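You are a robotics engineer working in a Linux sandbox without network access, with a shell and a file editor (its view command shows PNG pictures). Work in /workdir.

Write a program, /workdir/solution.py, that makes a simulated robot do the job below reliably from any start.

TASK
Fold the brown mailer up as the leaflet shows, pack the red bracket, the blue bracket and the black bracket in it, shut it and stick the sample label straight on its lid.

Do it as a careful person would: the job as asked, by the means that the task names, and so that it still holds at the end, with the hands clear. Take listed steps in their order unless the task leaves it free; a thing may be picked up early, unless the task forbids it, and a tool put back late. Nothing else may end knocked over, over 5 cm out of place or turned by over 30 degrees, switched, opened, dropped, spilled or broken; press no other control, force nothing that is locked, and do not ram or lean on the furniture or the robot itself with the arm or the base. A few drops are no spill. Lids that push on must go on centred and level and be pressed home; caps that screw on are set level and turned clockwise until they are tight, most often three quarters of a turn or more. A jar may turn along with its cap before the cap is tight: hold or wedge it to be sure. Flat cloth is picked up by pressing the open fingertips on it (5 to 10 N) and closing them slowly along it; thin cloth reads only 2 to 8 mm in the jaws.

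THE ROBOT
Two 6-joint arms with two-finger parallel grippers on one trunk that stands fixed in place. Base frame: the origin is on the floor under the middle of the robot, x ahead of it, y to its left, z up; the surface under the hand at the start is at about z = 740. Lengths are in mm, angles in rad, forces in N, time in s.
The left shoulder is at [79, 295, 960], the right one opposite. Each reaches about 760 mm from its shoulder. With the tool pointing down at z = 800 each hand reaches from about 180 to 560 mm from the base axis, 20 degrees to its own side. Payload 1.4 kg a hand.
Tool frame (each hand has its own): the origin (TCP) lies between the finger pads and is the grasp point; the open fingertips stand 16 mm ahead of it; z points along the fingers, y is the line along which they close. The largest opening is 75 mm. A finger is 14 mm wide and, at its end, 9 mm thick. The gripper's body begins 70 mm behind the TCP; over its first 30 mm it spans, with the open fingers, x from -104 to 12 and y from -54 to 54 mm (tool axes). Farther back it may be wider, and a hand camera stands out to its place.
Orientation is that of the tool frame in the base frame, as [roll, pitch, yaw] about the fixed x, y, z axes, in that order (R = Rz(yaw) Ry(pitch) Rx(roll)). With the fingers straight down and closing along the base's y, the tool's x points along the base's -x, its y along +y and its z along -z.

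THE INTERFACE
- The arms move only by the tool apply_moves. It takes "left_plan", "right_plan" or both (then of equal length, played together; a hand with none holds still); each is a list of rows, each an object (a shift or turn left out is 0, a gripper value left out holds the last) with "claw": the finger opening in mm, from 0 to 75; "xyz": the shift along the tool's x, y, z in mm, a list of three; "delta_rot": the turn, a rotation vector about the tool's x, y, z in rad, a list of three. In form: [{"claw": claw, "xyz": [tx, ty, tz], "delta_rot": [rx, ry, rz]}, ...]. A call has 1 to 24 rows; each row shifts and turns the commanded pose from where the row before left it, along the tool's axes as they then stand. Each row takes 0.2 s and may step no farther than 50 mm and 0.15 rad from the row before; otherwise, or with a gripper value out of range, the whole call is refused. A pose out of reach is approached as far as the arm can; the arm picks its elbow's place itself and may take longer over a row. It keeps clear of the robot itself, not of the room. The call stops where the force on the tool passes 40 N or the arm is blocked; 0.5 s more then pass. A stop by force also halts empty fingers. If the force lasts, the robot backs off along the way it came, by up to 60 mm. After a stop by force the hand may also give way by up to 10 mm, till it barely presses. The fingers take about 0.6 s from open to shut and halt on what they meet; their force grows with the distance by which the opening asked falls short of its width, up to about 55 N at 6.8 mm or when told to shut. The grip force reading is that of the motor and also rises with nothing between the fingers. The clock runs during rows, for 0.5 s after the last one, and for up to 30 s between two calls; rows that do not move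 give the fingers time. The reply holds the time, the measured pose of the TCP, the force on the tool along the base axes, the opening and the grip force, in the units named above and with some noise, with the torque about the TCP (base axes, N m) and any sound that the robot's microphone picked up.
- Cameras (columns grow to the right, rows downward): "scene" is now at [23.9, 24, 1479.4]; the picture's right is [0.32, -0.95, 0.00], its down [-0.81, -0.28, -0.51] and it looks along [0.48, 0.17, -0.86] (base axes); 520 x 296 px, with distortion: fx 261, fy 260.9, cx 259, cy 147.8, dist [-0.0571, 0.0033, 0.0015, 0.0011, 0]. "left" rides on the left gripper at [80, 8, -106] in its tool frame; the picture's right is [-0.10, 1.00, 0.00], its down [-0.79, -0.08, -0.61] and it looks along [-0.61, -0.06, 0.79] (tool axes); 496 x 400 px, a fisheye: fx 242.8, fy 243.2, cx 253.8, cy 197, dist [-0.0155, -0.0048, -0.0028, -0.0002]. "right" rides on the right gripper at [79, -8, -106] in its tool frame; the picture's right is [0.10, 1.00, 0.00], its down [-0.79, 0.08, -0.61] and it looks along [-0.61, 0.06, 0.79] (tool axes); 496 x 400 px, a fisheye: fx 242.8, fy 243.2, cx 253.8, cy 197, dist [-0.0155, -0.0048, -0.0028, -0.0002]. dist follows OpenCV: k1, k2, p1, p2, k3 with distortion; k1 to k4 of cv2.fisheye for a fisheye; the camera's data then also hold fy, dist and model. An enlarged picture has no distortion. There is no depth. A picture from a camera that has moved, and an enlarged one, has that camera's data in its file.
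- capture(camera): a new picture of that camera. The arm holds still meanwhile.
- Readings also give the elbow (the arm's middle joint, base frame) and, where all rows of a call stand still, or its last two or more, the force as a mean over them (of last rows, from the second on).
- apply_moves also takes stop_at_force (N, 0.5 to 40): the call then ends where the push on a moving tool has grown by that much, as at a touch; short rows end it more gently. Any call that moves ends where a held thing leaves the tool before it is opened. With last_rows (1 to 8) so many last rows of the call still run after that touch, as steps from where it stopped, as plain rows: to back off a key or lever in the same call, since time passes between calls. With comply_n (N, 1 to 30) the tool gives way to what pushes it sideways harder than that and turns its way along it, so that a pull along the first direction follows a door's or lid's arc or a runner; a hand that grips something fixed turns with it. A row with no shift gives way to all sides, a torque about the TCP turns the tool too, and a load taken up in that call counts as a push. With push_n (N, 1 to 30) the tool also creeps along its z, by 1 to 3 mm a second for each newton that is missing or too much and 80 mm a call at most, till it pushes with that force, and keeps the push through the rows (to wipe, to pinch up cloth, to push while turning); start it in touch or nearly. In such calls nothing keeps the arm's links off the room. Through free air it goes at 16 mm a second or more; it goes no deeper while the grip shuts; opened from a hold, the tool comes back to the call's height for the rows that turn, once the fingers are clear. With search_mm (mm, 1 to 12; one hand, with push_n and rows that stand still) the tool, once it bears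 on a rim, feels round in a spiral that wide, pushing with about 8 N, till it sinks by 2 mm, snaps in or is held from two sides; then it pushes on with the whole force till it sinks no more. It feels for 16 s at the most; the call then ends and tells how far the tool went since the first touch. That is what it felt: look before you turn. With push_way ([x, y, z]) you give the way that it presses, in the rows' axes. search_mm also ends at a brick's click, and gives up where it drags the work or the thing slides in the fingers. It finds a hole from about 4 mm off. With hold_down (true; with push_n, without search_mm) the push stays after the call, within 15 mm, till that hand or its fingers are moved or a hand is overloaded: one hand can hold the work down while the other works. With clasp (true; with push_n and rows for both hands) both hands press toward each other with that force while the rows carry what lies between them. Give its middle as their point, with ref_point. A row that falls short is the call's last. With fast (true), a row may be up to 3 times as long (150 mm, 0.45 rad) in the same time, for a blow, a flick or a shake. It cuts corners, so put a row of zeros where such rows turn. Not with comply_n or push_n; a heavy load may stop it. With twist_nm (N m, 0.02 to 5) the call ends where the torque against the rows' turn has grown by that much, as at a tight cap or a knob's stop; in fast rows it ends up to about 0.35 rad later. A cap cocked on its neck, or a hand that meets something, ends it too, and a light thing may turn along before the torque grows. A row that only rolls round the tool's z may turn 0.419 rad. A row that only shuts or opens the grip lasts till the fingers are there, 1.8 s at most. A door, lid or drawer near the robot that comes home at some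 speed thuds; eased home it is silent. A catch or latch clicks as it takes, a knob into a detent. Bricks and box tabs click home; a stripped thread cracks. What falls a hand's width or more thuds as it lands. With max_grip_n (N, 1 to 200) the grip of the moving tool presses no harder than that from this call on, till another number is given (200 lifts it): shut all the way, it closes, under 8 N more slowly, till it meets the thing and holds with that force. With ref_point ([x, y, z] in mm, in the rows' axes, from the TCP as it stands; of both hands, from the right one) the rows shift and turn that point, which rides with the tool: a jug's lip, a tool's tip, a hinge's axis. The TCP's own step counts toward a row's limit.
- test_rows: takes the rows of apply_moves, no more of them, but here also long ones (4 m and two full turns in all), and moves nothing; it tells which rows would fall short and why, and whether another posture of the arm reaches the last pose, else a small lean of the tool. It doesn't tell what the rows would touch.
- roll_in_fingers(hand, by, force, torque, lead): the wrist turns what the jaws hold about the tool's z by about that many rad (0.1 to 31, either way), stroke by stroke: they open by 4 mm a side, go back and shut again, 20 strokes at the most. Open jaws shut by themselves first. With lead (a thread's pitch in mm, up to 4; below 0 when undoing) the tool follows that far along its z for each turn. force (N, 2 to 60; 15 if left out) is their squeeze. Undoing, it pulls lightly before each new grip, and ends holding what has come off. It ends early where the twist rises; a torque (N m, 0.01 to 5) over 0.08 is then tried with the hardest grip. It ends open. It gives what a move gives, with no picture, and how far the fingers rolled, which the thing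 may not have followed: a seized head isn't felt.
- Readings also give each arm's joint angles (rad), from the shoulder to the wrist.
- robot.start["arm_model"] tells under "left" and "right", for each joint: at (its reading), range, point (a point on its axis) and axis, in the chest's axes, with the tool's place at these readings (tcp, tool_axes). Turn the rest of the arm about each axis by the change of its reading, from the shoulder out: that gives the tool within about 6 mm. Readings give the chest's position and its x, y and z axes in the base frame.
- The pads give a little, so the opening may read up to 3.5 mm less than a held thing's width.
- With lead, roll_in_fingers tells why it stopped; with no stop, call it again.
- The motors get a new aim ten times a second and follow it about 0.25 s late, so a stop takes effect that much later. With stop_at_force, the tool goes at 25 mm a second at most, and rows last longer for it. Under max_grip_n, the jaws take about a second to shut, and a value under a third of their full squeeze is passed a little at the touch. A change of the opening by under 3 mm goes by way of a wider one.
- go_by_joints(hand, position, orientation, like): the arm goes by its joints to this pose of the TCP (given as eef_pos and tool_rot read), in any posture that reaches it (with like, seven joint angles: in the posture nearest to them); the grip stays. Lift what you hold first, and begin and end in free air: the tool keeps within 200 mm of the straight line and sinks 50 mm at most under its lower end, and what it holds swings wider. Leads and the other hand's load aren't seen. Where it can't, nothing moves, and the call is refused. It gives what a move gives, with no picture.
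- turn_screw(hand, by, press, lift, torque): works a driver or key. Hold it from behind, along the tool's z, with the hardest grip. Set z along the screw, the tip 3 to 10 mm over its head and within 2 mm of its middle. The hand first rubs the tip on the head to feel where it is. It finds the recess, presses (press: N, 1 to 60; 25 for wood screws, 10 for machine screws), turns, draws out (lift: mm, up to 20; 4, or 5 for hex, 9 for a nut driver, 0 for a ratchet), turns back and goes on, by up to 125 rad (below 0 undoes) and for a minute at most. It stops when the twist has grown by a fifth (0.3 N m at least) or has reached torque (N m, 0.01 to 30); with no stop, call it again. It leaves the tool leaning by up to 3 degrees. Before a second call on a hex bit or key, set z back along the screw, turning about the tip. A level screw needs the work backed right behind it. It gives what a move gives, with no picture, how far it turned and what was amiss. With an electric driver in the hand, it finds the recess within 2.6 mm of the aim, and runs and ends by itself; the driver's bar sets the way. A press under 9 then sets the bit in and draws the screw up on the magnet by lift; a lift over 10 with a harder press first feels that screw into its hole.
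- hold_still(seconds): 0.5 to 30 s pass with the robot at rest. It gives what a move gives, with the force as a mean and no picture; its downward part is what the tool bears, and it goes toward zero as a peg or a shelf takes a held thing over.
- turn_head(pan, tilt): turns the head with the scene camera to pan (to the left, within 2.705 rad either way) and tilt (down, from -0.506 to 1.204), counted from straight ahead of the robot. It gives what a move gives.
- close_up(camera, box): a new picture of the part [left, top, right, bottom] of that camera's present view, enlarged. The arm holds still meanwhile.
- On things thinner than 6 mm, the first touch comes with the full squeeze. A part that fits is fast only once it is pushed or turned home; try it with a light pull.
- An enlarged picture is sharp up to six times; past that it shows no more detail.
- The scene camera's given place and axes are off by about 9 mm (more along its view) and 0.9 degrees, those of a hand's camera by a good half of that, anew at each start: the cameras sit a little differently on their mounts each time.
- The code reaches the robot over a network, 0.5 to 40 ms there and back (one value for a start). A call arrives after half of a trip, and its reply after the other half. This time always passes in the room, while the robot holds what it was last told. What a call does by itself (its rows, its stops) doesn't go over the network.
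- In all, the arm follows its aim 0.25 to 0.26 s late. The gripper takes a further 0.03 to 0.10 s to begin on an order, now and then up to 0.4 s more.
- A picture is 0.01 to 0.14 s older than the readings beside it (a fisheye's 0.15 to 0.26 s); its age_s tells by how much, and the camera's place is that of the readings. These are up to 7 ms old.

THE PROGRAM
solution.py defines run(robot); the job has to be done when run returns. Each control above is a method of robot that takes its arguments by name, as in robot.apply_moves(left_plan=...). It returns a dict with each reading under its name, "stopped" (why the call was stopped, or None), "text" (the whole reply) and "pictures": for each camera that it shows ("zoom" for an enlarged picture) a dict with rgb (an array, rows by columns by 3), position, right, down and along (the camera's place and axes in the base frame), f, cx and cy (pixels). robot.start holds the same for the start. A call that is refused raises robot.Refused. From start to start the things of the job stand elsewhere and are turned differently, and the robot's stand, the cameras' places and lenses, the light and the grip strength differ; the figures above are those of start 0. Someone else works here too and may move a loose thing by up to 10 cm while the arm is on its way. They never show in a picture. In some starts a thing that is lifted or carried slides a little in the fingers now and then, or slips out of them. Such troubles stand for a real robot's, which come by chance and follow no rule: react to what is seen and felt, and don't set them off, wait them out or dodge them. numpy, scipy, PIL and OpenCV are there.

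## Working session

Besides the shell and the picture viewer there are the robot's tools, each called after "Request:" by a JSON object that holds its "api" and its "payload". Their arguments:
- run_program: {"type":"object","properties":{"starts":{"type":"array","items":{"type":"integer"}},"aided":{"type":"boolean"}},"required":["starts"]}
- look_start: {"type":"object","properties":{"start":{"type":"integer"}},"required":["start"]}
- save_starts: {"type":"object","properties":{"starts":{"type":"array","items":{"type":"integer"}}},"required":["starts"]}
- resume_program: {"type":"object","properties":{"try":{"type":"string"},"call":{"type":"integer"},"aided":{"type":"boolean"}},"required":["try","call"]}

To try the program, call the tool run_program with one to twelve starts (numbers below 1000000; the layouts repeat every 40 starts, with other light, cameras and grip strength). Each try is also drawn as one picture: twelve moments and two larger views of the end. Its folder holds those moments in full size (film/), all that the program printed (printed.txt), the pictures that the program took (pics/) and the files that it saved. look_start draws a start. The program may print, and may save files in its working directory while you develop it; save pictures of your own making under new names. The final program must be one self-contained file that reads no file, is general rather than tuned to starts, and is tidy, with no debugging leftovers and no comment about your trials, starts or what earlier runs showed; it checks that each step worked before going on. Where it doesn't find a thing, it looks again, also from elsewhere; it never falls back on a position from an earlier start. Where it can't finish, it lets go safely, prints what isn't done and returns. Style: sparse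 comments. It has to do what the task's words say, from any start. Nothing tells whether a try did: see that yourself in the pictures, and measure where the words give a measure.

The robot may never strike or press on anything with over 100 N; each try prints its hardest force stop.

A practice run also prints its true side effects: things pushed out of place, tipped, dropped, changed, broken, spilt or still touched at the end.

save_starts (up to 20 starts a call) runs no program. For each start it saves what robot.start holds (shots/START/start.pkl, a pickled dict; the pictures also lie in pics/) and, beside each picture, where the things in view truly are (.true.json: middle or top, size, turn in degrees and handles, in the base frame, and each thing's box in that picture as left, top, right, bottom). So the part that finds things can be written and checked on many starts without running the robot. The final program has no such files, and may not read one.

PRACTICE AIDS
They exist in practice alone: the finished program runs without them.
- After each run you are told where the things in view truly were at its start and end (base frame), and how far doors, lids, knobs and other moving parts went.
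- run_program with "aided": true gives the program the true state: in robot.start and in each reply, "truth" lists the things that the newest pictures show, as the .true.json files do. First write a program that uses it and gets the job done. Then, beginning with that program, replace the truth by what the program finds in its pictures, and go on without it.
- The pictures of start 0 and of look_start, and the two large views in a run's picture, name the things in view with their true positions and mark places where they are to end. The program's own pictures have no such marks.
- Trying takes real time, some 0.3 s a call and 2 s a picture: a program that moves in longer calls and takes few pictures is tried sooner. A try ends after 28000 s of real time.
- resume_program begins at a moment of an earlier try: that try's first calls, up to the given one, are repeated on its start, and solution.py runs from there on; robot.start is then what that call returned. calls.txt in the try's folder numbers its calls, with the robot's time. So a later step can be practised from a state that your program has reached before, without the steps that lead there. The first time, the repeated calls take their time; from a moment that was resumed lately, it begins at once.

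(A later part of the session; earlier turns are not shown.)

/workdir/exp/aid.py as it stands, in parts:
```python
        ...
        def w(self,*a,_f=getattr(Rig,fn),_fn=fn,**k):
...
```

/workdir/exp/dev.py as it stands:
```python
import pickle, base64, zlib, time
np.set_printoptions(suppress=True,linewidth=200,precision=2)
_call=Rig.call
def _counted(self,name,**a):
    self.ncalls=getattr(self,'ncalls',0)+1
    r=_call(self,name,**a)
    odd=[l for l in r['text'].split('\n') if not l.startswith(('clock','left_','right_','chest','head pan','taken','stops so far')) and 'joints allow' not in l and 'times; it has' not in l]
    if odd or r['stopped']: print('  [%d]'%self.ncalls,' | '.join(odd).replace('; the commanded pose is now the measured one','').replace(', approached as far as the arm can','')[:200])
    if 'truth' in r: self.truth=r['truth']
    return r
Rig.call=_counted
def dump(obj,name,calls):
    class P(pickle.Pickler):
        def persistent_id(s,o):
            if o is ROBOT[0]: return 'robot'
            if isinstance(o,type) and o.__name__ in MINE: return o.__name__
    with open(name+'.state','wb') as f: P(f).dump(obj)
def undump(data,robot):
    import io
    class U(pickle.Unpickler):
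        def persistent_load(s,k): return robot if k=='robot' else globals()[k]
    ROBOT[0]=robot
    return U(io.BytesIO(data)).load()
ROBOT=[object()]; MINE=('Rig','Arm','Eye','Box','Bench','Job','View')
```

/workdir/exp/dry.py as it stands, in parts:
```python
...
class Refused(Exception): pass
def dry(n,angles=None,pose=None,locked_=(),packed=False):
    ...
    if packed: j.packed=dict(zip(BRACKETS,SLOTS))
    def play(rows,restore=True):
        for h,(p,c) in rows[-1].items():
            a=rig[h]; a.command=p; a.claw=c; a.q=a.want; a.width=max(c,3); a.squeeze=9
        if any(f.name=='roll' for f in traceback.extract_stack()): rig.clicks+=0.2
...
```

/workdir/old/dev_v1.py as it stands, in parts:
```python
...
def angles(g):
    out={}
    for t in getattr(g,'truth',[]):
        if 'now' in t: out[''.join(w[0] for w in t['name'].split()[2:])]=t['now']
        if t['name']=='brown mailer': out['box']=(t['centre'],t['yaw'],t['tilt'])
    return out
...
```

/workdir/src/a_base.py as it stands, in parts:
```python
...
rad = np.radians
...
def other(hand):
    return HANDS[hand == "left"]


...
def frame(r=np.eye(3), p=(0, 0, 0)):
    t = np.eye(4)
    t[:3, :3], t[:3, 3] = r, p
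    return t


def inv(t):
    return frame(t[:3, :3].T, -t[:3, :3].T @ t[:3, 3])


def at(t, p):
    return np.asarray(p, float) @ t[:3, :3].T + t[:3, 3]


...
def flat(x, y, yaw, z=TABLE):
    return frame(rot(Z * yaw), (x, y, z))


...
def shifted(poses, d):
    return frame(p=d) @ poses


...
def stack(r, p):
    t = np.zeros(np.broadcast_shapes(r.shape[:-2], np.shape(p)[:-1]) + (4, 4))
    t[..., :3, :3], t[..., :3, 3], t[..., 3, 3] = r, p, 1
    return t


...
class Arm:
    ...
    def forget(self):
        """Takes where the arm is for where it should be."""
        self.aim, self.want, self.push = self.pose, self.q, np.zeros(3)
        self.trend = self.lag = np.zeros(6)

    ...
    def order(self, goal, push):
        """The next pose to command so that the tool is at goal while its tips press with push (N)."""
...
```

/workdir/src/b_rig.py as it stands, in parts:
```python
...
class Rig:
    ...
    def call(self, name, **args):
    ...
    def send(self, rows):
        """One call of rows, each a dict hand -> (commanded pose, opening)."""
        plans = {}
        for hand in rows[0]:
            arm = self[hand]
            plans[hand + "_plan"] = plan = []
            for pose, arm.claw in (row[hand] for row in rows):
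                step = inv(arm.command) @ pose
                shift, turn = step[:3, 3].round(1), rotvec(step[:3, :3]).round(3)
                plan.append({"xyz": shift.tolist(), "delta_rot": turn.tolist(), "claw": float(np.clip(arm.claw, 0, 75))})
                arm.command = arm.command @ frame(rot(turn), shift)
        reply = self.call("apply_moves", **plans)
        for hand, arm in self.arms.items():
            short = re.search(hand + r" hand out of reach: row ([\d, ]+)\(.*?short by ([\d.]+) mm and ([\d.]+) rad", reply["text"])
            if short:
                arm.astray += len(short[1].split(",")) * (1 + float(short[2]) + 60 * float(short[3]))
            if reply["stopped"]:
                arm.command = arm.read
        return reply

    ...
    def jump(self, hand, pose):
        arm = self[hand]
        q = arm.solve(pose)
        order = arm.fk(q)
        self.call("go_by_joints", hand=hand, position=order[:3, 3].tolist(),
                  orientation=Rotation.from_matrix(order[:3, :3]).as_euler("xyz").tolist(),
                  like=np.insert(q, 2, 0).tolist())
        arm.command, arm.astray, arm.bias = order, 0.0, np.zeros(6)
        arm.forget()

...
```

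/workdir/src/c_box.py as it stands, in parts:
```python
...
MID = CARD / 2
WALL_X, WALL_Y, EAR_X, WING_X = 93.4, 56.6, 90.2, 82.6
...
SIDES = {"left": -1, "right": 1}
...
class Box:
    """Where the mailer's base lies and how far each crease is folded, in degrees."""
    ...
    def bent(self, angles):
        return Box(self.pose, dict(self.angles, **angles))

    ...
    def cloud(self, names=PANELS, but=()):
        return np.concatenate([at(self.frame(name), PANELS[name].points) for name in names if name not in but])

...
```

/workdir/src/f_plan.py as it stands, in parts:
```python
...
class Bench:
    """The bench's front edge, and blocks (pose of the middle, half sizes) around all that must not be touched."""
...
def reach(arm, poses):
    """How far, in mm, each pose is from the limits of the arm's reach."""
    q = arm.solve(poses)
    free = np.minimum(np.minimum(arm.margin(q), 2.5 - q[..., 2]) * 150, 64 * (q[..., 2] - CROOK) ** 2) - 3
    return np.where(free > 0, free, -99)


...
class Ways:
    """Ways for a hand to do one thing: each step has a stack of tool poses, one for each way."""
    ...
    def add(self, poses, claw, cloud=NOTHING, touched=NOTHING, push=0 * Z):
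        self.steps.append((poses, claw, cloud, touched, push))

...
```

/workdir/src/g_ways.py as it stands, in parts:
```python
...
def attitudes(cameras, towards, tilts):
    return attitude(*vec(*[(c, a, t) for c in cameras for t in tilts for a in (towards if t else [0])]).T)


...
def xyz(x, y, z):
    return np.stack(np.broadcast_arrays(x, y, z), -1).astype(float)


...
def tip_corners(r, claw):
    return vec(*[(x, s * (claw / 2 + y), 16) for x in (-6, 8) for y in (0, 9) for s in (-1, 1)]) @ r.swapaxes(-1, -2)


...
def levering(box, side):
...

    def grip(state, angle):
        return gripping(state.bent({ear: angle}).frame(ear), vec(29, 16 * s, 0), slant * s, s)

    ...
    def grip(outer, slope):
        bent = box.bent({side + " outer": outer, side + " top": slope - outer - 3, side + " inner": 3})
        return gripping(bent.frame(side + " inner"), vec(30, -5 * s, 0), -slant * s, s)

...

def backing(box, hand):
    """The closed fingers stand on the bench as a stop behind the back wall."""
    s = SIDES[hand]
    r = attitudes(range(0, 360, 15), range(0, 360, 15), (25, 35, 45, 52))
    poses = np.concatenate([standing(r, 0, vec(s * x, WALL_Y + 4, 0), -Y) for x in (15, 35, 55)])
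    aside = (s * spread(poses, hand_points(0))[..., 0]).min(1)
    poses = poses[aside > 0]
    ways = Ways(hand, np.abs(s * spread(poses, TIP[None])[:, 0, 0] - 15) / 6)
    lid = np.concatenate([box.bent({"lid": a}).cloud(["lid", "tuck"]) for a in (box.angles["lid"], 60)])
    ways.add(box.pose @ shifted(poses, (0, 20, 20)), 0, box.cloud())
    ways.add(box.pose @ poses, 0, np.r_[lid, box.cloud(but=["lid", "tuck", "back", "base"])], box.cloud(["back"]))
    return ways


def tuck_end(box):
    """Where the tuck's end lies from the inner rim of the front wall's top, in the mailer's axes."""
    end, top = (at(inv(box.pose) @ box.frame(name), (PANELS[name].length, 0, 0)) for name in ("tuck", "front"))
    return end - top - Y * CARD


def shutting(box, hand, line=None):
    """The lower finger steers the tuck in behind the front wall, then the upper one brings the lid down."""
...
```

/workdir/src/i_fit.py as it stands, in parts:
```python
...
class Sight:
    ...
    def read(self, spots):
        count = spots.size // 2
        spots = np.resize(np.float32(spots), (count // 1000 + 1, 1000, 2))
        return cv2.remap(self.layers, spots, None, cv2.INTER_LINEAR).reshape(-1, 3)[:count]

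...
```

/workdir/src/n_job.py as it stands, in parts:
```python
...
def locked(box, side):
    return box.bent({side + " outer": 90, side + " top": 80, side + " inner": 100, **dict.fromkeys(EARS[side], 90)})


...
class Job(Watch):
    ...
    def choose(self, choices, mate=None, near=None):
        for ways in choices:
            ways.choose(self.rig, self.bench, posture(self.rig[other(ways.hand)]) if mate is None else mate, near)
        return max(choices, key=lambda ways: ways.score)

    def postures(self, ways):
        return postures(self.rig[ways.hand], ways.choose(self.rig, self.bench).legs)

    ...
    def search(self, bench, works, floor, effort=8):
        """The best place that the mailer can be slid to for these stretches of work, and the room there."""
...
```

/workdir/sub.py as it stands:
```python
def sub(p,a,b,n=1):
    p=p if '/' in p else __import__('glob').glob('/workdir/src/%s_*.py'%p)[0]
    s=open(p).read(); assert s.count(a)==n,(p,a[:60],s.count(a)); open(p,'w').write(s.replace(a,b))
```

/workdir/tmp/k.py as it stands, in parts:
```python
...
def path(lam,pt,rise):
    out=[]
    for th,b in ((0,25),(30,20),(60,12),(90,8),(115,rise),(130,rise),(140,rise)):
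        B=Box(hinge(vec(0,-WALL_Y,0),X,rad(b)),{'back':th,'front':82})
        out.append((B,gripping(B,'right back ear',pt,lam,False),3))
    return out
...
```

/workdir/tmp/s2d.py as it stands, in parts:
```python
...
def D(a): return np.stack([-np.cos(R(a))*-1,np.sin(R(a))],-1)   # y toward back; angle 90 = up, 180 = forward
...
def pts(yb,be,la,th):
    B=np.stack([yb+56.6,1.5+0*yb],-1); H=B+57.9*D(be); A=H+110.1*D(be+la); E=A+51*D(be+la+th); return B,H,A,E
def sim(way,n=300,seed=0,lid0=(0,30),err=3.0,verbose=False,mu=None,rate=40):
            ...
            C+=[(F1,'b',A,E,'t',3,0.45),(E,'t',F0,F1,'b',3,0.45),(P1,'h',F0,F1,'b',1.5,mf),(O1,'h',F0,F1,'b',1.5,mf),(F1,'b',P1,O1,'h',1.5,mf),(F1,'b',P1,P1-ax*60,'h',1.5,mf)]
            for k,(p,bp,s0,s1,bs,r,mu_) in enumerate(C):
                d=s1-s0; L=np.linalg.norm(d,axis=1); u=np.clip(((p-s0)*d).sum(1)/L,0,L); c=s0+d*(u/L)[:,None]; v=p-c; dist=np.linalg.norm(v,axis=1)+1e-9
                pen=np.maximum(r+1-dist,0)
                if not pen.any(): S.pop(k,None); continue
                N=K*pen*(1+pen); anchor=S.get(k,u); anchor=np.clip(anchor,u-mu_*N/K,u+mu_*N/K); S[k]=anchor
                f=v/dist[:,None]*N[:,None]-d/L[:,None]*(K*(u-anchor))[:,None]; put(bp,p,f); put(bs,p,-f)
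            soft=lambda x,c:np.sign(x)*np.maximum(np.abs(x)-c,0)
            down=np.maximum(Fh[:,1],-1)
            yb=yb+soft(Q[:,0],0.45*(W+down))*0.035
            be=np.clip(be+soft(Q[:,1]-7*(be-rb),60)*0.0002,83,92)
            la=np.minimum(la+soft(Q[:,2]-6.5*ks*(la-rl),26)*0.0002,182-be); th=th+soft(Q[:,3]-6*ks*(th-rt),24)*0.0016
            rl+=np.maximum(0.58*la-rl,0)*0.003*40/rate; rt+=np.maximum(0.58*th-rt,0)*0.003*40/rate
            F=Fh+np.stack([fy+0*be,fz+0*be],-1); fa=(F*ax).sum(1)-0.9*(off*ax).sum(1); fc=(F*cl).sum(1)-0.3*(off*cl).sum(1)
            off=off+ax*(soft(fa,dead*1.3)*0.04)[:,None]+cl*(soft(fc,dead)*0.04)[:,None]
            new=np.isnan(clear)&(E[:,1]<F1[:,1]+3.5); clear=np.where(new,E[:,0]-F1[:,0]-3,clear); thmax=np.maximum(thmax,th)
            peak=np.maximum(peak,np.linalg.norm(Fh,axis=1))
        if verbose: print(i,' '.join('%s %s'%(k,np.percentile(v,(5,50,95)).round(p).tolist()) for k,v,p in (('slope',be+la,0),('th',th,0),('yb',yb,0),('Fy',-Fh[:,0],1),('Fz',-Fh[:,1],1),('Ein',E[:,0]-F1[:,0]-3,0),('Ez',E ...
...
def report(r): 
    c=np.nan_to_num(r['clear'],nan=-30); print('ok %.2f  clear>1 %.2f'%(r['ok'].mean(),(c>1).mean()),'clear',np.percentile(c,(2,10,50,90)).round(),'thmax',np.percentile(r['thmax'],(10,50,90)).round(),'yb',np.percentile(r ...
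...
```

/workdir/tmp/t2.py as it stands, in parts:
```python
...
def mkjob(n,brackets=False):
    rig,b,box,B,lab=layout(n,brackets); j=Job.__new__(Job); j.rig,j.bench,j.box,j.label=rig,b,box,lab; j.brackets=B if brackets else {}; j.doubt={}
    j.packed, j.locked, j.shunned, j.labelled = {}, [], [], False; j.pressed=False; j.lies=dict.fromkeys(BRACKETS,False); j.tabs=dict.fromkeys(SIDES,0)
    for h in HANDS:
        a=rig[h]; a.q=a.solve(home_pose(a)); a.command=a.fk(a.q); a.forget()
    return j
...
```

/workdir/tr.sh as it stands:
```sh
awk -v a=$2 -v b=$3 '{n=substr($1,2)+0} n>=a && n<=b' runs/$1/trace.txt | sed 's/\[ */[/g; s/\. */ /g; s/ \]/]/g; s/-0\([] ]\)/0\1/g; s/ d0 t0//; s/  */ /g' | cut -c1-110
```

```bash
cd /workdir; wc -l runs/129_start78/calls.txt; awk '{print $4}' runs/129_start78/calls.txt | sort | uniq -c; tail -3 runs/129_start78/calls.txt; python3 lg.py 129:78 700 | cut -c1-900; sed -n 1,60p runs/129_start78/log.txt | grep -n -B6 -A2 "leant" | head -30
```

```text
1076 runs/129_start78/calls.txt
    684 apply_moves
    199 capture
    149 close_up
      2 go_by_joints
     41 hold_still
      1 turn_head
1074 1898.9 s close_up
1075 1899.0 s capture
1076 1899.0 s capture
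== 129:78 ; #702 (390 -73 -100) d10 rbe=86; #719 lw=0; #726 (395 -74 -100) d7 rfe=85 rw=-10; #736 lbe=96 rw=33; #751 (393 -77 -100) d5 rw=172; #763 (397 -81 -101) d6 tuck=54; #777 (405 -82 -104) d11 lid=3 lw=35; #799 (423 -84 -94) d32 lid=27 lt=82 lw=105 rw=106
shut #799 1785s; shut left room 0; [807] right forearm leant 8 N(x3); [813] right meet 5.0(x4); #818 front=91 back=63 lid=59 tuck=75; ERR#818 back:63/84 tuck:75/66 lid:59/31(x4); [823] right forearm leant 6 N; #826 back=54 lid=67 tuck=57; ERR#826 back:54/84 lid:67/27; [829] right joint 4 at its end 24.0(x2); #833 front=87 back=82 lid=31 tuck=53
shut #833 1856s; shut left room 0; [841] right meet 7.0; #843 (417 -84 -90) d6 lid=27(x4); #851 back=86 lid=23 tuck=62(x2); #859 lid=25 tuck=51; [862] right joint 4 at its end 6.0(x2)
shut #866 1905s; shut left room 0; [874] left forearm leant 5 N | (left hand): arm was blocked (forearm on other arm); in steer_tuck
WTT shut lid: (left hand): arm was blocked (forearm on other arm); withdraw #875; [877] left meet 16.0; [878] left forearm leant 5 N; [879] left meet 10.0(x2); #887 (413 -83 -88) d6 lid=22; #893 lid=26
shut #893 1948s; shut left room 4; #903 (412 -84 -87) d6 lbe=94; #911 (427 -84 -94) d24 front=83 lid=64 tuck=79; [912] right meet 3.0(x2); #929 (427 -84 -90) d11 lid=40 tuck=53; #936 (423 -82 -88) d7 rw=104
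shut #936 2036s; shut left room 1; #954 (433 -82 -91) d12 lid=53 tuck=62; ERR#954 tuck:62/70; #957 (449 -84 -95) d20 tuck=58; #960 (455 -87 -94) d8 lid=48 tuck=63 rt=81; #963 (458 -89 -91) d7 tuck=60; #972 (457 -95 -80) d32 lid=40 tuck=65 ri=101; #978 (448 -95 -75) d17 front=88 lfe=87
shut #978 2116s; #982 front=85; [985] (left hand): arm was blocked (hand on something outside)
WTT shut lid: (left hand): arm was blocked (hand on something outside); withdraw #986; #994 rw=115; #999 lfe=84 rt=79 rfe=82; ERR#999 rw:116/103
shut #999 2145s; #1017 lid=65 tuck=103; #1025 lid=89 tuck=81; ERR#1025 tuck:81/89; ERR#1031 rw:116/103
shut #1031 2199s; #1042 (446 -96 -73) d5 tuck=76; ERR#1042 tuck:76/88; #1050 front=90 lid=96 tuck=98; #1058 tuck=77; #1064 tuck=81
press_lid #1064 2252s; ERR#1067 rw:116/103
shut #1076 2272s
GAVE UP couldn't shut lid
44-  [449] heard: click, click
45-   #455   lt=80 li=100 lfe=90
46-close_side #455 989s
47-   place (420 205 -100) 16 [] 28s
48-   #469 (415 202 -100) d6  
49-   pin left room -2
50:  [476] the left forearm leant on something, up to 6 N
51:  [477] the left forearm leant on something, up to 9 N
52:  [478] the left forearm leant on something, up to 9 N
53-   #480 (410 197 -105) d14  
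54:  [481] the left forearm leant on something, up to 8 N
55:  [482] the left forearm leant on something, up to 8 N
56:  [485] the left forearm leant on something, up to 8 N
57:  [486] the left forearm leant on something, up to 8 N
58:  [487] the left forearm leant on something, up to 8 N
59:  [488] the left forearm leant on something, up to 8 N
60:  [489] the left forearm leant on something, up to 8 N
```

```bash
cd /workdir; grep -rh "approached as far" runs/*/printed.txt runs/*/log.txt 2>/dev/null | sed -E 's/[0-9.]+/N/g' | cut -c1-260 | sort | uniq -c | sort -rn | head -8; grep -rh "leant on" runs/*/printed.txt runs/*/log.txt | sed -E 's/[0-9.]+/N/g' | sed -E 's/.*(the [a-z]+ [a-z ]+ leant on)/\1/' | cut -c1-60 | sort | uniq -c | sort -rn | head; cat runs/129_start78/printed.txt | tail -5; ls runs/129_start78 | head -40 | tr '\n' ' '
```

```text
      9   [N] None ['left hand out of reach, approached as far as the arm can: row N (row N: the arm would meet the other arm; short by N mm and N rad)']
      8   [N] left hand out of reach, approached as far as the arm can: row N (row N: the arm would meet the other arm; short by N mm and N rad)
      3   [N] right hand out of reach, approached as far as the arm can: row N (row N: the arm would meet the other arm; short by N mm and N rad)
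      3   [N] None ["right hand out of reach, approached as far as the arm can: row N (row N: the arm would meet the robot's body; short by N mm and N rad)"]
      1 N  [N] None ['left hand out of reach, approached as far as the arm can: row N (row N: the arm would meet the other arm; short by N mm and N rad)']
      1   [N] left hand out of reach, approached as far as the arm can: row N (row N: joint N at its end (N is at the shoulder); short by N mm and N rad)
      1   [N] None ['right hand out of reach, approached as far as the arm can: row N (row N: the arm would meet the other arm; short by N mm and N rad)']
      1   [N] None ['right hand out of reach, approached as far as the arm can: row N (row N: joint N at its end (N is at the shoulder); short by N mm and N rad)']
    222 the left forearm leant on something, up to N N
      7 the left forearm leant on something, up to N N | stopped in 
      6 the right forearm leant on something, up to N N
      1 the left forearm leant on something, up to N N', 'chest posi
      1 the left forearm leant on something, up to N N | heard: clic
calls.txt film film.png log.txt obs.pkl pics printed.txt s100.state s1031.state s1064.state s1076.state s128.state s157.state s185.state s208.state s271.state s320.state s455.state s571.state s610.state s637.state s660.state s799.state s80.state s833.state s866.state s893.state s936.state s978.state s999.state solution.py trace.txt 
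```

```bash
cd /workdir; which gcc cc g++ clang tcc; python3 -c "import numba" 2>&1; cat exp/off.py | head -70; cat tmp/t2.py | head -30; for s in 59 52 76; do grep -h -B1 -A1 "40 N" runs/129_start$s/log.txt | cut -c1-120 | head -8; done
```

```text
Traceback (most recent call last):
  File "<string>", line 1, in <module>
    import numba
ModuleNotFoundError: No module named 'numba'
import glob,base64,zlib,types,pickle,time
for _p in sorted(glob.glob('/workdir/src/[a-y]_*.py')): exec(open(_p).read())
np.set_printoptions(suppress=True,linewidth=200,precision=2)
LAY=pickle.load(open('/workdir/tmp/lay.pkl','rb')); EDGE=pickle.load(open('/workdir/tmp/edge.pkl','rb'))
def layout(n,brackets=False):
    rig=Rig(types.SimpleNamespace(start=pickle.load(open('/workdir/shots/%d/start.pkl'%n,'rb'))))
    L,E=LAY[n],EDGE[n]; P=lambda t,z=TABLE: flat(*t['centre'][:2],rad(t['yaw']),z)
    b=Bench(); b.front=E['front']; lab=P(L['sample label'],815)
    b.put('feeder',lab,(-60,60),(-18,102),(-75,2)); b.put('label',lab,(-32,32),(-42,40),(-8,8))
    t=E['tray']; b.put('tray',np.eye(4),t[:2],t[2:],(700,782))
    b.put('wall',np.eye(4),(0,1200),(t[3]+850,1500),(600,1600)); b.put('leaflet',np.eye(4),(b.front+425,1500),(-900,900),(600,1600))
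    B={c:P(L[c+' bracket']) for c in ('red','blue','black')}
    if brackets:
        for c,p in B.items(): b.put(c,p,(-12,12),(-33,33),(0,36))
    return rig,b,Box(P(L['brown mailer'])),B,lab
def pz(T): return '(%3.0f %4.0f %4.0f)'%(*T[:2,3],np.degrees(yaw_of(T)))
exec(open('/workdir/exp/dev.py').read())
def load(p): return undump(open(p,'rb').read(),None)
def sheet(ims,cols,scale=1,name='tmp/m.png'):
    h=max(i.shape[0] for i in ims); w=max(i.shape[1] for i in ims); o=np.zeros((h*-(-len(ims)//cols),w*cols,3),np.uint8)
    for k,i in enumerate(ims): o[k//cols*h:k//cols*h+i.shape[0],k%cols*w:k%cols*w+i.shape[1]]=i
    cv2.imwrite('/workdir/'+name,cv2.resize(o[...,::-1],None,fx=scale,fy=scale,interpolation=cv2.INTER_AREA))
def asview(g,pic,cam='scene'):
    e=g.eyes[cam]; v=View(e.corrected(pic),camera_pose(pic)@nudge(e.error),e.tone); v.raw=pic; v.camera=cam; return v
def why(rig,b,w,steps=None,top=3,mate=None):
    steps=steps or w.steps; arm=rig[w.hand]; out={}
    for poses,claw,cloud,touched,_ in steps:
        q=arm.solve(poses); bl=balls(arm,poses); hp=spread(poses,hand_points(claw))
        d={'reach':reach(arm,poses),'trunk':(trunk_gap(bl)-RADII).min(1),'own':elbow_room(poses,claw,cloud,touched)}
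        for n in b.blocks:
            if n in w.but: continue
            o=Bench(); o.blocks={n:b.blocks[n]}; d[n]=np.minimum(o.distance(hp,4),np.nan_to_num(o.distance(np.nan_to_num(bl[:,LINKS]),RADII[LINKS]+4)))
        if mate is not None: d['mate']=apart(bl,mate)-22
        for k,v in d.items(): out[k]=np.minimum(out.get(k,99),np.nan_to_num(v,nan=-99))
    tot=np.min(list(out.values()),0)
    print('   reachable',(out['reach']>0).sum(),'of',len(tot))
    for k in np.argsort(-tot)[:top]:
        p=steps[min(1,len(steps)-1)][0][k]
        print('   ',k,{n:int(v[k]) for n,v in out.items() if v[k]<10},'z',p[:3,2].round(2),'x',p[:3,0].round(2))
exec(open('/workdir/exp/aid.py').read().split('_look=Watch.look')[0])
def obs(run):
    out=[]
    with open('/workdir/runs/%s/obs.pkl'%run,'rb') as f:
        while True:
            try: out.append(pickle.load(f))
            except EOFError: return out
def mkview(d):
    pic=dict(d['pic'],rgb=cv2.imdecode(np.frombuffer(d['png'],np.uint8),1)[...,::-1].copy()); v=View(pic,d['cam'],d['tone']); v.robot=d['robot']; v.camera=d['camera']; v.truth=d['truth']; return v
exec(open('/workdir/exp/off.py').read())
import sys
def mkjob(n,brackets=False):
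    rig,b,box,B,lab=layout(n,brackets); j=Job.__new__(Job); j.rig,j.bench,j.box,j.label=rig,b,box,lab; j.brackets=B if brackets else {}; j.doubt={}
    j.packed, j.locked, j.shunned, j.labelled = {}, [], [], False; j.pressed=False; j.lies=dict.fromkeys(BRACKETS,False); j.tabs=dict.fromkeys(SIDES,0)
    for h in HANDS:
        a=rig[h]; a.q=a.solve(home_pose(a)); a.command=a.fk(a.q); a.forget()
    return j
if __name__=='__main__':
  for n in map(int,sys.argv[1:]):
    j=mkjob(n); t=time.time(); s='%2d e%d '%(n,j.bench.front); R=lambda w,p: j.rate(j.bench,[w],p[None],-12)[0]
    j.box=j.box.bent({'front':25}); f,bk=front_work(j.box),back_work(j.box); p=j.find_place([f],[bk]); s+='F%s %.0f %.0f'%(pz(p),R(f,p),R(bk,p))
    j.box=Box(p,{'front':52}); w=sweeping(j.box,'left'); m=j.postures(w); pin=j.choose([wall_pin(j.box,'right')],m); w2=j.choose([sweeping(j.box,'left')],j.postures(pin) if 0 else balls(j.rig['right'],np.r_[[pin.legs[1][0]],told(j.rig['right'],pin.legs[1][0][None],-18*Z[None])[0]]))
    s+=' [%.0f %.0f]'%(pin.room,w2.room)
    j.box=Box(p,{'front':84}); bk=back_work(j.box); p=j.find_place([bk]); s+=' B%s %.0f'%(pz(p),R(bk,p))
    j.box=Box(p,{'front':84,'back':84}); ws=[side_work(j.box,[x]) for x in SIDES]; p=j.find_place([side_work(j.box,list(SIDES))],ws); s+=' S%s %.0f %.0f'%(pz(p),R(ws[0],p),R(ws[1],p))
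    print(s,'%.0fs'%(time.time()-t),flush=True)
lift_front #80 132s
  [91] stopped in row 2 (left hand): the force on the tool passed its limit at 40 N (the readings are from after the sto
While trying to raise the front wall: stopped in row 2 (left hand): the force on the tool passed its limit at 40 N (the 
   withdraw #92
lift_front #102 166s
  [109] stopped in row 5 (left hand): the force on the tool passed its limit at 40 N (the readings are from after the st
While trying to raise the front wall: stopped in row 5 (left hand): the force on the tool passed its limit at 40 N (the 
   withdraw #110
--
   #350   lbe=-13 rbe=89
  [355] stopped in row 10 (right hand): the force on the tool passed its limit at 40 N (the readings are from after the 
While trying to close the sides: stopped in row 10 (right hand): the force on the tool passed its limit at 40 N (the rea
lift_front #98 160s
  [105] stopped in row 1 (left hand): the force on the tool passed its limit at 40 N (the readings are from after the st
While trying to raise the front wall: stopped in row 1 (left hand): the force on the tool passed its limit at 40 N (the 
   withdraw #106which: no gcc in (/usr/local/sbin:/usr/local/bin:/usr/sbin:/usr/bin:/sbin:/bin)
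which: no cc in (/usr/local/sbin:/usr/local/bin:/usr/sbin:/usr/bin:/sbin:/bin)
which: no g++ in (/usr/local/sbin:/usr/local/bin:/usr/sbin:/usr/bin:/sbin:/bin)
which: no clang in (/usr/local/sbin:/usr/local/bin:/usr/sbin:/usr/bin:/sbin:/bin)
which: no tcc in (/usr/local/sbin:/usr/local/bin:/usr/sbin:/usr/bin:/sbin:/bin)
```

```bash
cd /workdir; for s in 59 52 76; do echo == $s; python3 lg.py 129:$s 0 190 | cut -c1-330; done; echo; bash tr.sh 129_start59 84 92; bash tr.sh 129_start52 104 110; bash tr.sh 129_start76 100 106; for s in 46 49 44 78 42 56 40 47 62; do grep -c lift_front runs/129_start$s/log.txt; done | tr '\n' ' '
```

```text
== 59
== 129:59 
lift_front #80 132s; [91] (left hand): 40N
WTT raise front wall: (left hand): 40N; withdraw #92; #100 rw=6; #104 tuck=3 rw=3
lift_front #104 175s; #107 rt=-3; #123 front=6
lift_front #123 217s; #126 lfe=-3 rw=1; #152 (420 283 52) d13 front=10
lift_front #152 262s; #181 (412 291 52) d12
lift_front #181 303s; #184 tuck=0
== 52
== 129:52 
lift_front #80 133s
lift_front #102 166s; [109] (left hand): 40N
WTT raise front wall: (left hand): 40N; withdraw #110; #118 (520 86 10) d6 lt=-3 ro=-5 rt=5 ri=7; #123 li=4 ro=-2 ri=1
lift_front #123 206s; #143 (518 92 10) d6 front=5
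lift_front #143 250s; #171 (515 106 7) d16 front=18
lift_front #171 297s; place (420 205 -120) 17 ['13'] 2s; #190 (459 131 -35) d10 front=45 ro=0
== 76
== 129:76 
lift_front #80 132s; #98 front=5
lift_front #98 160s; [105] (left hand): 40N
WTT raise front wall: (left hand): 40N; withdraw #106; #118 rt=-3 ri=3
lift_front #118 200s; #146 front=12
lift_front #146 248s; #174 front=29
lift_front #174 293s; place (440 230 -110) 13 ['-24'] 16s

#85 m l [-43 -82 12] err [1 0 -1] [0 0 0] w74 7/75 g0 F3 
#86 m l [-48 -80 -3] err [-4 2 -4] [1 1 0] w74 6/75 g0 F18 
#87 g l [-49 -82 -3] err [-5 0 -4] [0 1 0] w65 8/65 g7 F18 
#88 g l [-49 -81 -3] err [-5 1 -4] [0 1 0] w63 8/62 g9 F17 
#89 m l [-46 -81 4] err [-2 -3 -3] [-1 1 0] w63 3/62 g8 F15 
#90 m l [-47 -80 6] err [-3 -2 -4] [-1 1 0] w62 7/62 g6 F15 
#108 m l [-37 -82 14] err [0 0 0] [0 0 0] w75 0/75 g0 F6 
#103 m l [-44 -84 16] err [0 -2 0] [0 0 0] w74 6/75 g0 F1 
#104 m l [-47 -84 -1] err [-3 -2 -3] [0 1 0] w74 8/75 g0 F19 
4 3 3 5 4 4 4 4 6 
```

```bash
cd /workdir; mkdir -p keep; cat > tmp/e.py <<'EOF'
import sys,glob; sys.path.insert(0,'/workdir')
from sub import sub
def cut(p,a,b,new):
    f=glob.glob('/workdir/src/%s_*.py'%p)[0]; s=open(f).read(); i=s.index(a); j=s.index(b,i) if b else len(s); open(f,'w').write(s[:i]+new+s[j:])
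EOF
cat > tmp/ed2.py <<'EOF'
exec(open('/workdir/tmp/e.py').read())
cut('b','        reply = self.call("apply_moves", **plans)','    def play(','''        return self.heed(self.call("apply_moves", **plans))

    def heed(self, reply):
        """Notes what a stop, or a pose not reached, has done to the commanded poses."""
        for hand, arm in self.arms.items():
            short = re.search(hand + r" hand out of reach.*?: row ([\\d, ]+)\\(.*?short by ([\\d.]+) mm and ([\\d.]+) rad", reply["text"])
            if short:
                arm.astray += len(short[1].split(",")) * (1 + float(short[2]) + 60 * float(short[3]))
            if reply["stopped"]:
                arm.command, arm.astray = arm.read, 0.0
        return reply

''')
cut('b','        self.call("go_by_joints"','    def grip(','''        reply = self.call("go_by_joints", hand=hand, position=order[:3, 3].tolist(),
                          orientation=Rotation.from_matrix(order[:3, :3]).as_euler("xyz").tolist(),
                          like=np.insert(q, 2, 0).tolist())
        arm.command, arm.astray, arm.bias = order, 0.0, np.zeros(6)
        self.heed(reply)
        arm.forget()

''')
cut('g','def backing(','def tuck_end(','''def backing(box, hand):
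    """One finger stands on the bench, and so makes the other a firm stop halfway up the back wall."""
    s, claw = SIDES[hand], 40
    r = attitudes(range(0, 360, 15), range(0, 360, 15), (24, 32, 40, 48))
    wall = inv(box.pose) @ box.frame("back")
    tips = tip_corners(r, claw)
    lead = tips[np.arange(len(r)), (tips @ wall[:3, 2]).argmax(1)]
    height = lead[:, 2] - tips[..., 2].min(1)
    r, lead, height = (a[height > 20] for a in (r, lead, height))
    y = WALL_Y + MID + height / np.tan(rad(box.angles["back"]))
    poses = np.concatenate([stack(r, xyz(s * x, y, height) - lead) for x in STOPS])
    ways = Ways(hand, np.repeat(STOPS, len(r)) / 6 - np.tile(np.minimum(height, 36), len(STOPS)) / 5)
    lid = np.concatenate([box.bent({"lid": a}).cloud(["lid", "tuck"]) for a in (box.angles["lid"], 60)])
    ways.add(box.pose @ shifted(poses, (0, 20, 20)), claw, box.cloud())
    ways.add(box.pose @ shifted(poses, Y * 2), claw, np.r_[lid, box.cloud(but=["lid", "tuck", "back", "base"])], box.cloud(["back"]), -12 * Z)
    ways.lines = s * np.repeat(STOPS, len(r))
    return ways


''')
sub('g','def backing(','STOPS = (5, 25, 45)\n\n\ndef backing(')
EOF
python3 tmp/ed2.py
cat > tmp/t5.py <<'EOF'
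exec(open('/workdir/tmp/t2.py').read().split("if __name__")[0])
j=mkjob(0); j.bench=Bench(); j.bench.front=200
A=dict(front=90,back=84,lid=25,tuck=53); A.update({'left wing':103,'right wing':103})
b0=locked(locked(Box(flat(400,0,rad(-90)),A),'left'),'right')
h=sys.argv[1]; o=other(h)
w1,w2=shutting(b0,h),backing(b0,o)
for yaw in (-170,-150,-130,-110,-90,-70,-50):
  print('yaw',yaw)
  for x in (340,380,420,460):
    s=''
    for y in (-140,-70,0,70,140):
        T=flat(x,y,rad(yaw))@inv(b0.pose)
        def mv(w):
            n=Ways(w.hand,w.cost); n.steps=[(T@p,c,at(T,cl),at(T,t),T[:3,:3]@f) for p,c,cl,t,f in w.steps]; return n
        a=mv(w1).choose(j.rig,j.bench)
        if a.room<-10: s+='   --      '; continue
        b=mv(w2).choose(j.rig,j.bench,postures(j.rig[h],a.legs))
        if b.room<-10: s+=' %3.0f --    '%a.room; continue
        c=mv(w1).choose(j.rig,j.bench,postures(j.rig[o],b.legs[1:]))
        s+=' %3.0f %3.0f %2d '%(c.room,b.room,abs(w2.lines[b.way]))
    print(x,s,flush=True)
EOF
time OMP_NUM_THREADS=1 python3 tmp/t5.py left
```

```text
yaw -170
340   19  12  5   20  12  5   28  12  5   28  12  5   28  12  5 
380   28  12  5   28  12  5   28  12  5   28  12  5   28  12  5 
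420   28  12  5   28  12  5   28  12  5   28  12  5   28  12  5 
460   28  12  5   28  12  5   28  12  5   28  12  5   28  12  5 
yaw -150
340   28  12  5   20  12  5   18  12  5   18  12  5   18  12  5 
380   28  12  5   28  12  5   26  12  5   28  12  5   28  11  5 
420   28  11  5   28  11  5   24  11  5   28  11  5   28  11  5 
460   28  11  5   28  11  5   28  11  5   28  11  5   28  11  5 
yaw -130
340   17  11  5   15  11  5    4  11  5    3  11  5    4  11  5 
380   24  11  5   22  11  5   18  11  5    8  11  5   11  11  5 
420   28  10  5   28  11  5   20  11  5   15  10  5   18   9  5 
460   28   7  5   28   8  5   24   8  5   21   8  5   26   7  5 
yaw -110
340    3  10  5    5  10  5   -7  10  5   -7  10  5   -7   7  5 
380   17   8  5   18   8  5   15   7  5   16   7  5   13   7  5 
420   28   7  5   25   8  5   25   7  5   24   7  5   13   5  5 
460   23   5  5   28   5  5   26   5  5   19   5  5   18   6 25 
yaw -90
340   -9   8  5   -3   7  5    3   7  5    4   5  5    7   5  5 
380   19   5  5   20   5  5   19   5  5   19   3  5   22   1  5 
420   28   1  5   22   1  5   25   1  5   28   1  5   25  -0  5 
460   28  -4 25   22  -0  5   28  -0  5   27  -4 25   27  -4 25 
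yaw -70
340   -6   4  5    0   4  5    3   1  5    6  -0  5   17 --    
380   25   1  5   22   1  5   28  -4 25   24  -4 25   23  -4 25 
420   25  -4 25   28  -4 25   23  -4 25   28 --      28 --    
460   28 --      28 --      28 --      28 --      28 --    
yaw -50
340    --         7   1 25   13  -4 25   21 --      23 --    
380   14   3  5   18  -6  5   28 --      26 --      28 --    
420   10   0  5   28 -10 25   28 --      23 --      28 --    
460   20 --      28 --      28 --      28 --      28 --    
real	1m28.578s
user	1m11.157s
sys	0m16.322s
```

```bash
cd /workdir; python3 - <<'EOF'
s=open('tmp/s2d.py').read().split("if __name__")[0]
s=s.replace("            down=np.maximum","            Q[:,0]-=kb*np.maximum(yb-y0,0)\n            down=np.maximum").replace("    K=4.0","    K=4.0; kb=U(1.2,3); y0=U(-1,3)")
s=s.replace("yb=yb+soft(Q[:,0],0.45*(W+down))*0.035","yb=yb+soft(Q[:,0],0.45*(W+down))*0.035")
open('tmp/s2e.py','w').write(s)
EOF
cat > tmp/s2f.py <<'EOF'
exec(open('/workdir/tmp/s2e.py').read())
import sys,time
base=dict(tilt=45,gap=42,d=36,s1=124,t1=66,f1=1,s2=134,t2=82,f2=2,s3=141,t3=104,f3=3,s4=148,t4=107,f4=3.3,s5=157,t5=106,f5=3.3,dn=0,ye=-57,ze=64,fe=0)
def mk(P):
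    def way(be,la,th,fr):
        def S(sl,t,f,steps):
            l=np.maximum(la,sl-be); t=t+0*be; B,H,A,E=pts(0*be,be,l,t); u=D(be+l+t); nrm=np.stack([u[...,1],-u[...,0]],-1); P1=A+P['d'][:,None]*u+1.5*nrm
            F=-nrm*(f+0*be)[:,None]+u*(P['dn']*(f>0))[:,None]
            return (P1[:,0],P1[:,1],P['tilt'],P['gap'],F[:,0],F[:,1],steps)
        z=0*be
        rows=[S(0,th-22,z,1),S(0,th,z,3)]+[S(P['s%d'%k],P['t%d'%k],P['f%d'%k],n) for k,n in ((1,7),(2,6),(3,6),(4,4),(5,4))]
        rows+=[(P['ye'],P['ze'],P['tilt'],c+z,P['fe']*(c>30),-4+z,4) for c in (32,22,12)]
        return rows
    return way
def batch(V,m=100,rate=110,seed=0,verbose=False,**k):
    P={key:np.repeat([float(dict(base,**v)[key]) for v in V],m) for key in base}
    r=sim(mk(P),n=m*len(V),rate=rate,lid0=(13,30),seed=seed,verbose=verbose,**k)
    return [{key:x[i*m:(i+1)*m] for key,x in r.items()} for i in range(len(V))]
if __name__=='__main__':
    hi=dict(f1=1.5,f2=4,f3=7,f4=7,f5=6)
    V=[{},hi,dict(hi,dn=2),dict(hi,dn=-2),dict(hi,f3=9,f4=9,f5=7),dict(hi,s1=120,s2=128,s3=134,s4=143),dict(hi,tilt=30),dict(hi,d=30),dict(hi,d=42),dict(hi,t3=112,t4=115,t5=112),dict(hi,gap=60),dict(hi,ye=-50,fe=3)]
    t=time.time()
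    for v,r in zip(V,batch(V)): print({k:x for k,x in v.items() if hi.get(k)!=x},end=' '); report(r)
    print(time.time()-t)
EOF
OMP_NUM_THREADS=1 python3 tmp/s2f.py
```

```text
{} ok 0.48  clear>1 0.24 clear [-32.  -8.  -3.   3.] thmax [ 87.  94. 100.] yb [-4.  1.  4.] peak [ 9.7 42.9] slope [170. 173.]
{} ok 0.86  clear>1 0.48 clear [-7. -4.  1.  7.] thmax [ 93.  99. 104.] yb [-3. -0.  3.] peak [ 9.7 66. ] slope [167. 172.]
{'dn': 2} ok 0.75  clear>1 0.28 clear [-9. -6. -1.  5.] thmax [ 90.  97. 103.] yb [-3.  0.  4.] peak [10.4 62.1] slope [169. 173.]
{'dn': -2} ok 0.83  clear>1 0.73 clear [-6. -4.  3.  8.] thmax [ 94.  99. 104.] yb [-2.  1.  3.] peak [ 9.6 27.7] slope [168. 172.]
{'f3': 9, 'f4': 9, 'f5': 7} ok 0.91  clear>1 0.65 clear [-34.  -2.   3.   7.] thmax [ 95.  98. 104.] yb [-3. -0.  3.] peak [10.2 65. ] slope [167. 172.]
{'s1': 120, 's2': 128, 's3': 134, 's4': 143} ok 0.87  clear>1 0.57 clear [-6. -2.  2.  7.] thmax [ 94.  99. 104.] yb [-2.  0.  3.] peak [10.4 65.3] slope [168. 172.]
{'tilt': 30} ok 0.86  clear>1 0.65 clear [-8. -4.  2.  8.] thmax [ 94. 100. 115.] yb [-5.  0.  3.] peak [11.  64.9] slope [163. 172.]
{'d': 30} ok 0.37  clear>1 0.13 clear [-33.  -8.  -4.   2.] thmax [85. 90. 98.] yb [-2.  2.  4.] peak [11.6 31.6] slope [169. 173.]
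{'d': 42} ok 0.95  clear>1 0.75 clear [-6. -1.  3.  8.] thmax [ 97. 102. 125.] yb [-8. -1.  2.] peak [10.5 67.8] slope [166. 171.]
{'t3': 112, 't4': 115, 't5': 112} ok 0.95  clear>1 0.93 clear [-6.  2.  6. 12.] thmax [ 97. 102. 107.] yb [-4. -0.  2.] peak [11.1 65.7] slope [167. 172.]
{'gap': 60} ok 0.83  clear>1 0.56 clear [-12.  -3.   2.   6.] thmax [ 94.  99. 103.] yb [-3.  0.  3.] peak [ 9.7 65. ] slope [167. 172.]
{'ye': -50, 'fe': 3} ok 0.91  clear>1 0.55 clear [-7. -2.  1.  6.] thmax [ 94.  98. 113.] yb [0. 2. 4.] peak [10.  66.9] slope [165. 172.]
43.814016819000244
```

```bash
cd /workdir; cat > tmp/s2g.py <<'EOF'
exec(open('/workdir/tmp/s2f.py').read().split("if __name__")[0])
hi=dict(f1=1.5,f2=4,f3=7,f4=7.5,f5=6,d=40,t3=108,t4=113,t5=110,s1=122,s2=131,s3=138,s4=146,s5=155,dn=-1,ye=-52,fe=2,tilt=42)
V=[{},dict(ze=68),dict(ze=68,ye=-47),dict(ze=68,ye=-57,fe=0),dict(ze=68,t4=117,t5=114),dict(ze=68,s5=159),dict(ze=68,gap=50),dict(ze=68,t1=72,t2=92,f2=5),dict(ze=68,t1=60,t2=76,f2=3),dict(ze=68,tilt=34),dict(ze=68,tilt=50),dict(ze=68,dn=-2.5)]
t=time.time()
R_=batch([dict(hi,**v) for v in V],verbose=True)
for v,r in zip(V,R_): print(v,end=' '); report(r)
ok=np.concatenate([r['ok'] for r in R_]); e=np.concatenate([r['e'] for r in R_]); pk=np.concatenate([r['peak'] for r in R_]); cl=np.concatenate([r['clear'] for r in R_]); mf=np.concatenate([r['mf'] for r in R_])
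print('fail e',e[~ok].mean(0),mf[~ok].mean(),np.nanpercentile(cl[~ok],(10,50,90)),'peak e',e[pk>25].mean(0),(pk>25).mean())
EOF
OMP_NUM_THREADS=1 python3 tmp/s2g.py
```

```text
1 slope [101.0, 110.0, 119.0] th [55.0, 60.0, 65.0] yb [-0.0, 0.0, 0.0] Fy [0.2, 0.7, 1.2] Fz [-2.9, -2.2, -1.5] Ein [10.0, 28.0, 48.0] Ez [95.0, 112.0, 124.0]
2 slope [121.0, 124.0, 126.0] th [65.0, 70.0, 76.0] yb [-0.0, 0.0, 0.0] Fy [-0.4, 1.0, 1.9] Fz [-3.6, -2.5, -1.6] Ein [-3.0, 2.0, 8.0] Ez [71.0, 78.0, 85.0]
3 slope [131.0, 134.0, 137.0] th [77.0, 82.0, 90.0] yb [-0.0, 0.0, 2.0] Fy [1.8, 2.9, 5.0] Fz [-5.6, -3.8, -2.8] Ein [-9.0, -4.0, 2.0] Ez [40.0, 49.0, 57.0]
4 slope [136.0, 141.0, 146.0] th [95.0, 100.0, 106.0] yb [1.0, 3.0, 5.0] Fy [5.4, 7.1, 9.5] Fz [-7.3, -5.9, -4.6] Ein [1.0, 7.0, 14.0] Ez [13.0, 22.0, 32.0]
5 slope [142.0, 148.0, 153.0] th [98.0, 105.0, 111.0] yb [1.0, 3.0, 5.0] Fy [5.9, 7.8, 10.5] Fz [-6.4, -5.2, -4.2] Ein [4.0, 11.0, 17.0] Ez [-2.0, 8.0, 19.0]
6 slope [150.0, 156.0, 162.0] th [96.0, 103.0, 110.0] yb [1.0, 3.0, 5.0] Fy [4.5, 6.1, 8.2] Fz [-6.1, -4.2, -3.3] Ein [2.0, 9.0, 16.0] Ez [-19.0, -7.0, 4.0]
7 slope [156.0, 160.0, 164.0] th [92.0, 98.0, 106.0] yb [-1.0, 2.0, 4.0] Fy [-3.5, -0.5, 2.3] Fz [-4.8, -3.1, -1.1] Ein [0.0, 1.0, 9.0] Ez [-21.0, -13.0, -6.0]
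8 slope [162.0, 165.0, 169.0] th [93.0, 100.0, 117.0] yb [-1.0, 2.0, 4.0] Fy [-2.9, 0.3, 2.6] Fz [-5.0, -3.4, -2.0] Ein [0.0, 2.0, 16.0] Ez [-31.0, -24.0, -17.0]
9 slope [162.0, 170.0, 173.0] th [91.0, 98.0, 123.0] yb [-4.0, 2.0, 4.0] Fy [-3.0, 1.1, 3.4] Fz [-5.2, -3.6, -0.2] Ein [-0.0, 2.0, 21.0] Ez [-39.0, -32.0, -17.0]
{} ok 0.96  clear>1 0.94 clear [-24.   3.   9.  15.] thmax [ 98. 106. 121.] yb [-4.  2.  4.] peak [10.7 66.1] slope [162. 172.]
{'ze': 68} ok 0.95  clear>1 0.95 clear [-1.  3.  9. 15.] thmax [100. 106. 127.] yb [-3.  2.  4.] peak [10.1 66.4] slope [162. 170.]
{'ze': 68, 'ye': -47} ok 0.93  clear>1 0.98 clear [ 2.  4.  8. 14.] thmax [100. 110. 137.] yb [-1.  3.  4.] peak [57.8 66.1] slope [161. 168.]
{'ze': 68, 'ye': -57, 'fe': 0} ok 0.93  clear>1 0.95 clear [-0.  3. 10. 15.] thmax [102. 106. 117.] yb [-4. -1.  2.] peak [10.3 66.7] slope [161. 170.]
{'ze': 68, 't4': 117, 't5': 114} ok 0.95  clear>1 0.95 clear [-1.  6. 12. 16.] thmax [103. 109. 122.] yb [-3.  2.  4.] peak [13.1 66.6] slope [162. 169.]
{'ze': 68, 's5': 159} ok 0.98  clear>1 0.99 clear [ 4.  5. 10. 15.] thmax [100. 107. 125.] yb [-4.  1.  4.] peak [10.7 66.6] slope [163. 169.]
{'ze': 68, 'gap': 50} ok 0.93  clear>1 0.95 clear [-2.  3. 10. 14.] thmax [ 99. 106. 119.] yb [-1.  2.  4.] peak [11.3 66.7] slope [161. 169.]
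{'ze': 68, 't1': 72, 't2': 92, 'f2': 5} ok 0.97  clear>1 0.96 clear [ 0.  3.  9. 15.] thmax [101. 107. 128.] yb [-3.  2.  4.] peak [10.8 66.5] slope [162. 170.]
{'ze': 68, 't1': 60, 't2': 76, 'f2': 3} ok 0.93  clear>1 0.95 clear [-1.  4.  9. 15.] thmax [100. 106. 123.] yb [-5.  2.  4.] peak [10.7 66.5] slope [162. 170.]
{'ze': 68, 'tilt': 34} ok 0.90  clear>1 0.94 clear [-3.  2.  9. 14.] thmax [100. 107. 135.] yb [-5.  2.  4.] peak [10.8 65.6] slope [160. 169.]
{'ze': 68, 'tilt': 50} ok 0.98  clear>1 0.94 clear [-2.  2.  9. 15.] thmax [100. 104. 110.] yb [-0.  2.  4.] peak [ 9.7 23.6] slope [166. 170.]
{'ze': 68, 'dn': -2.5} ok 0.92  clear>1 0.95 clear [-1.  4. 11. 16.] thmax [102. 109. 131.] yb [-5.  1.  4.] peak [10.9 66.4] slope [161. 169.]
fail e [-1.95191349  2.19467506] 0.7304631889384764 [-5.68361466  4.82877628 14.28070496] peak e [ 0.01852824 -0.01784986] 0.35
```

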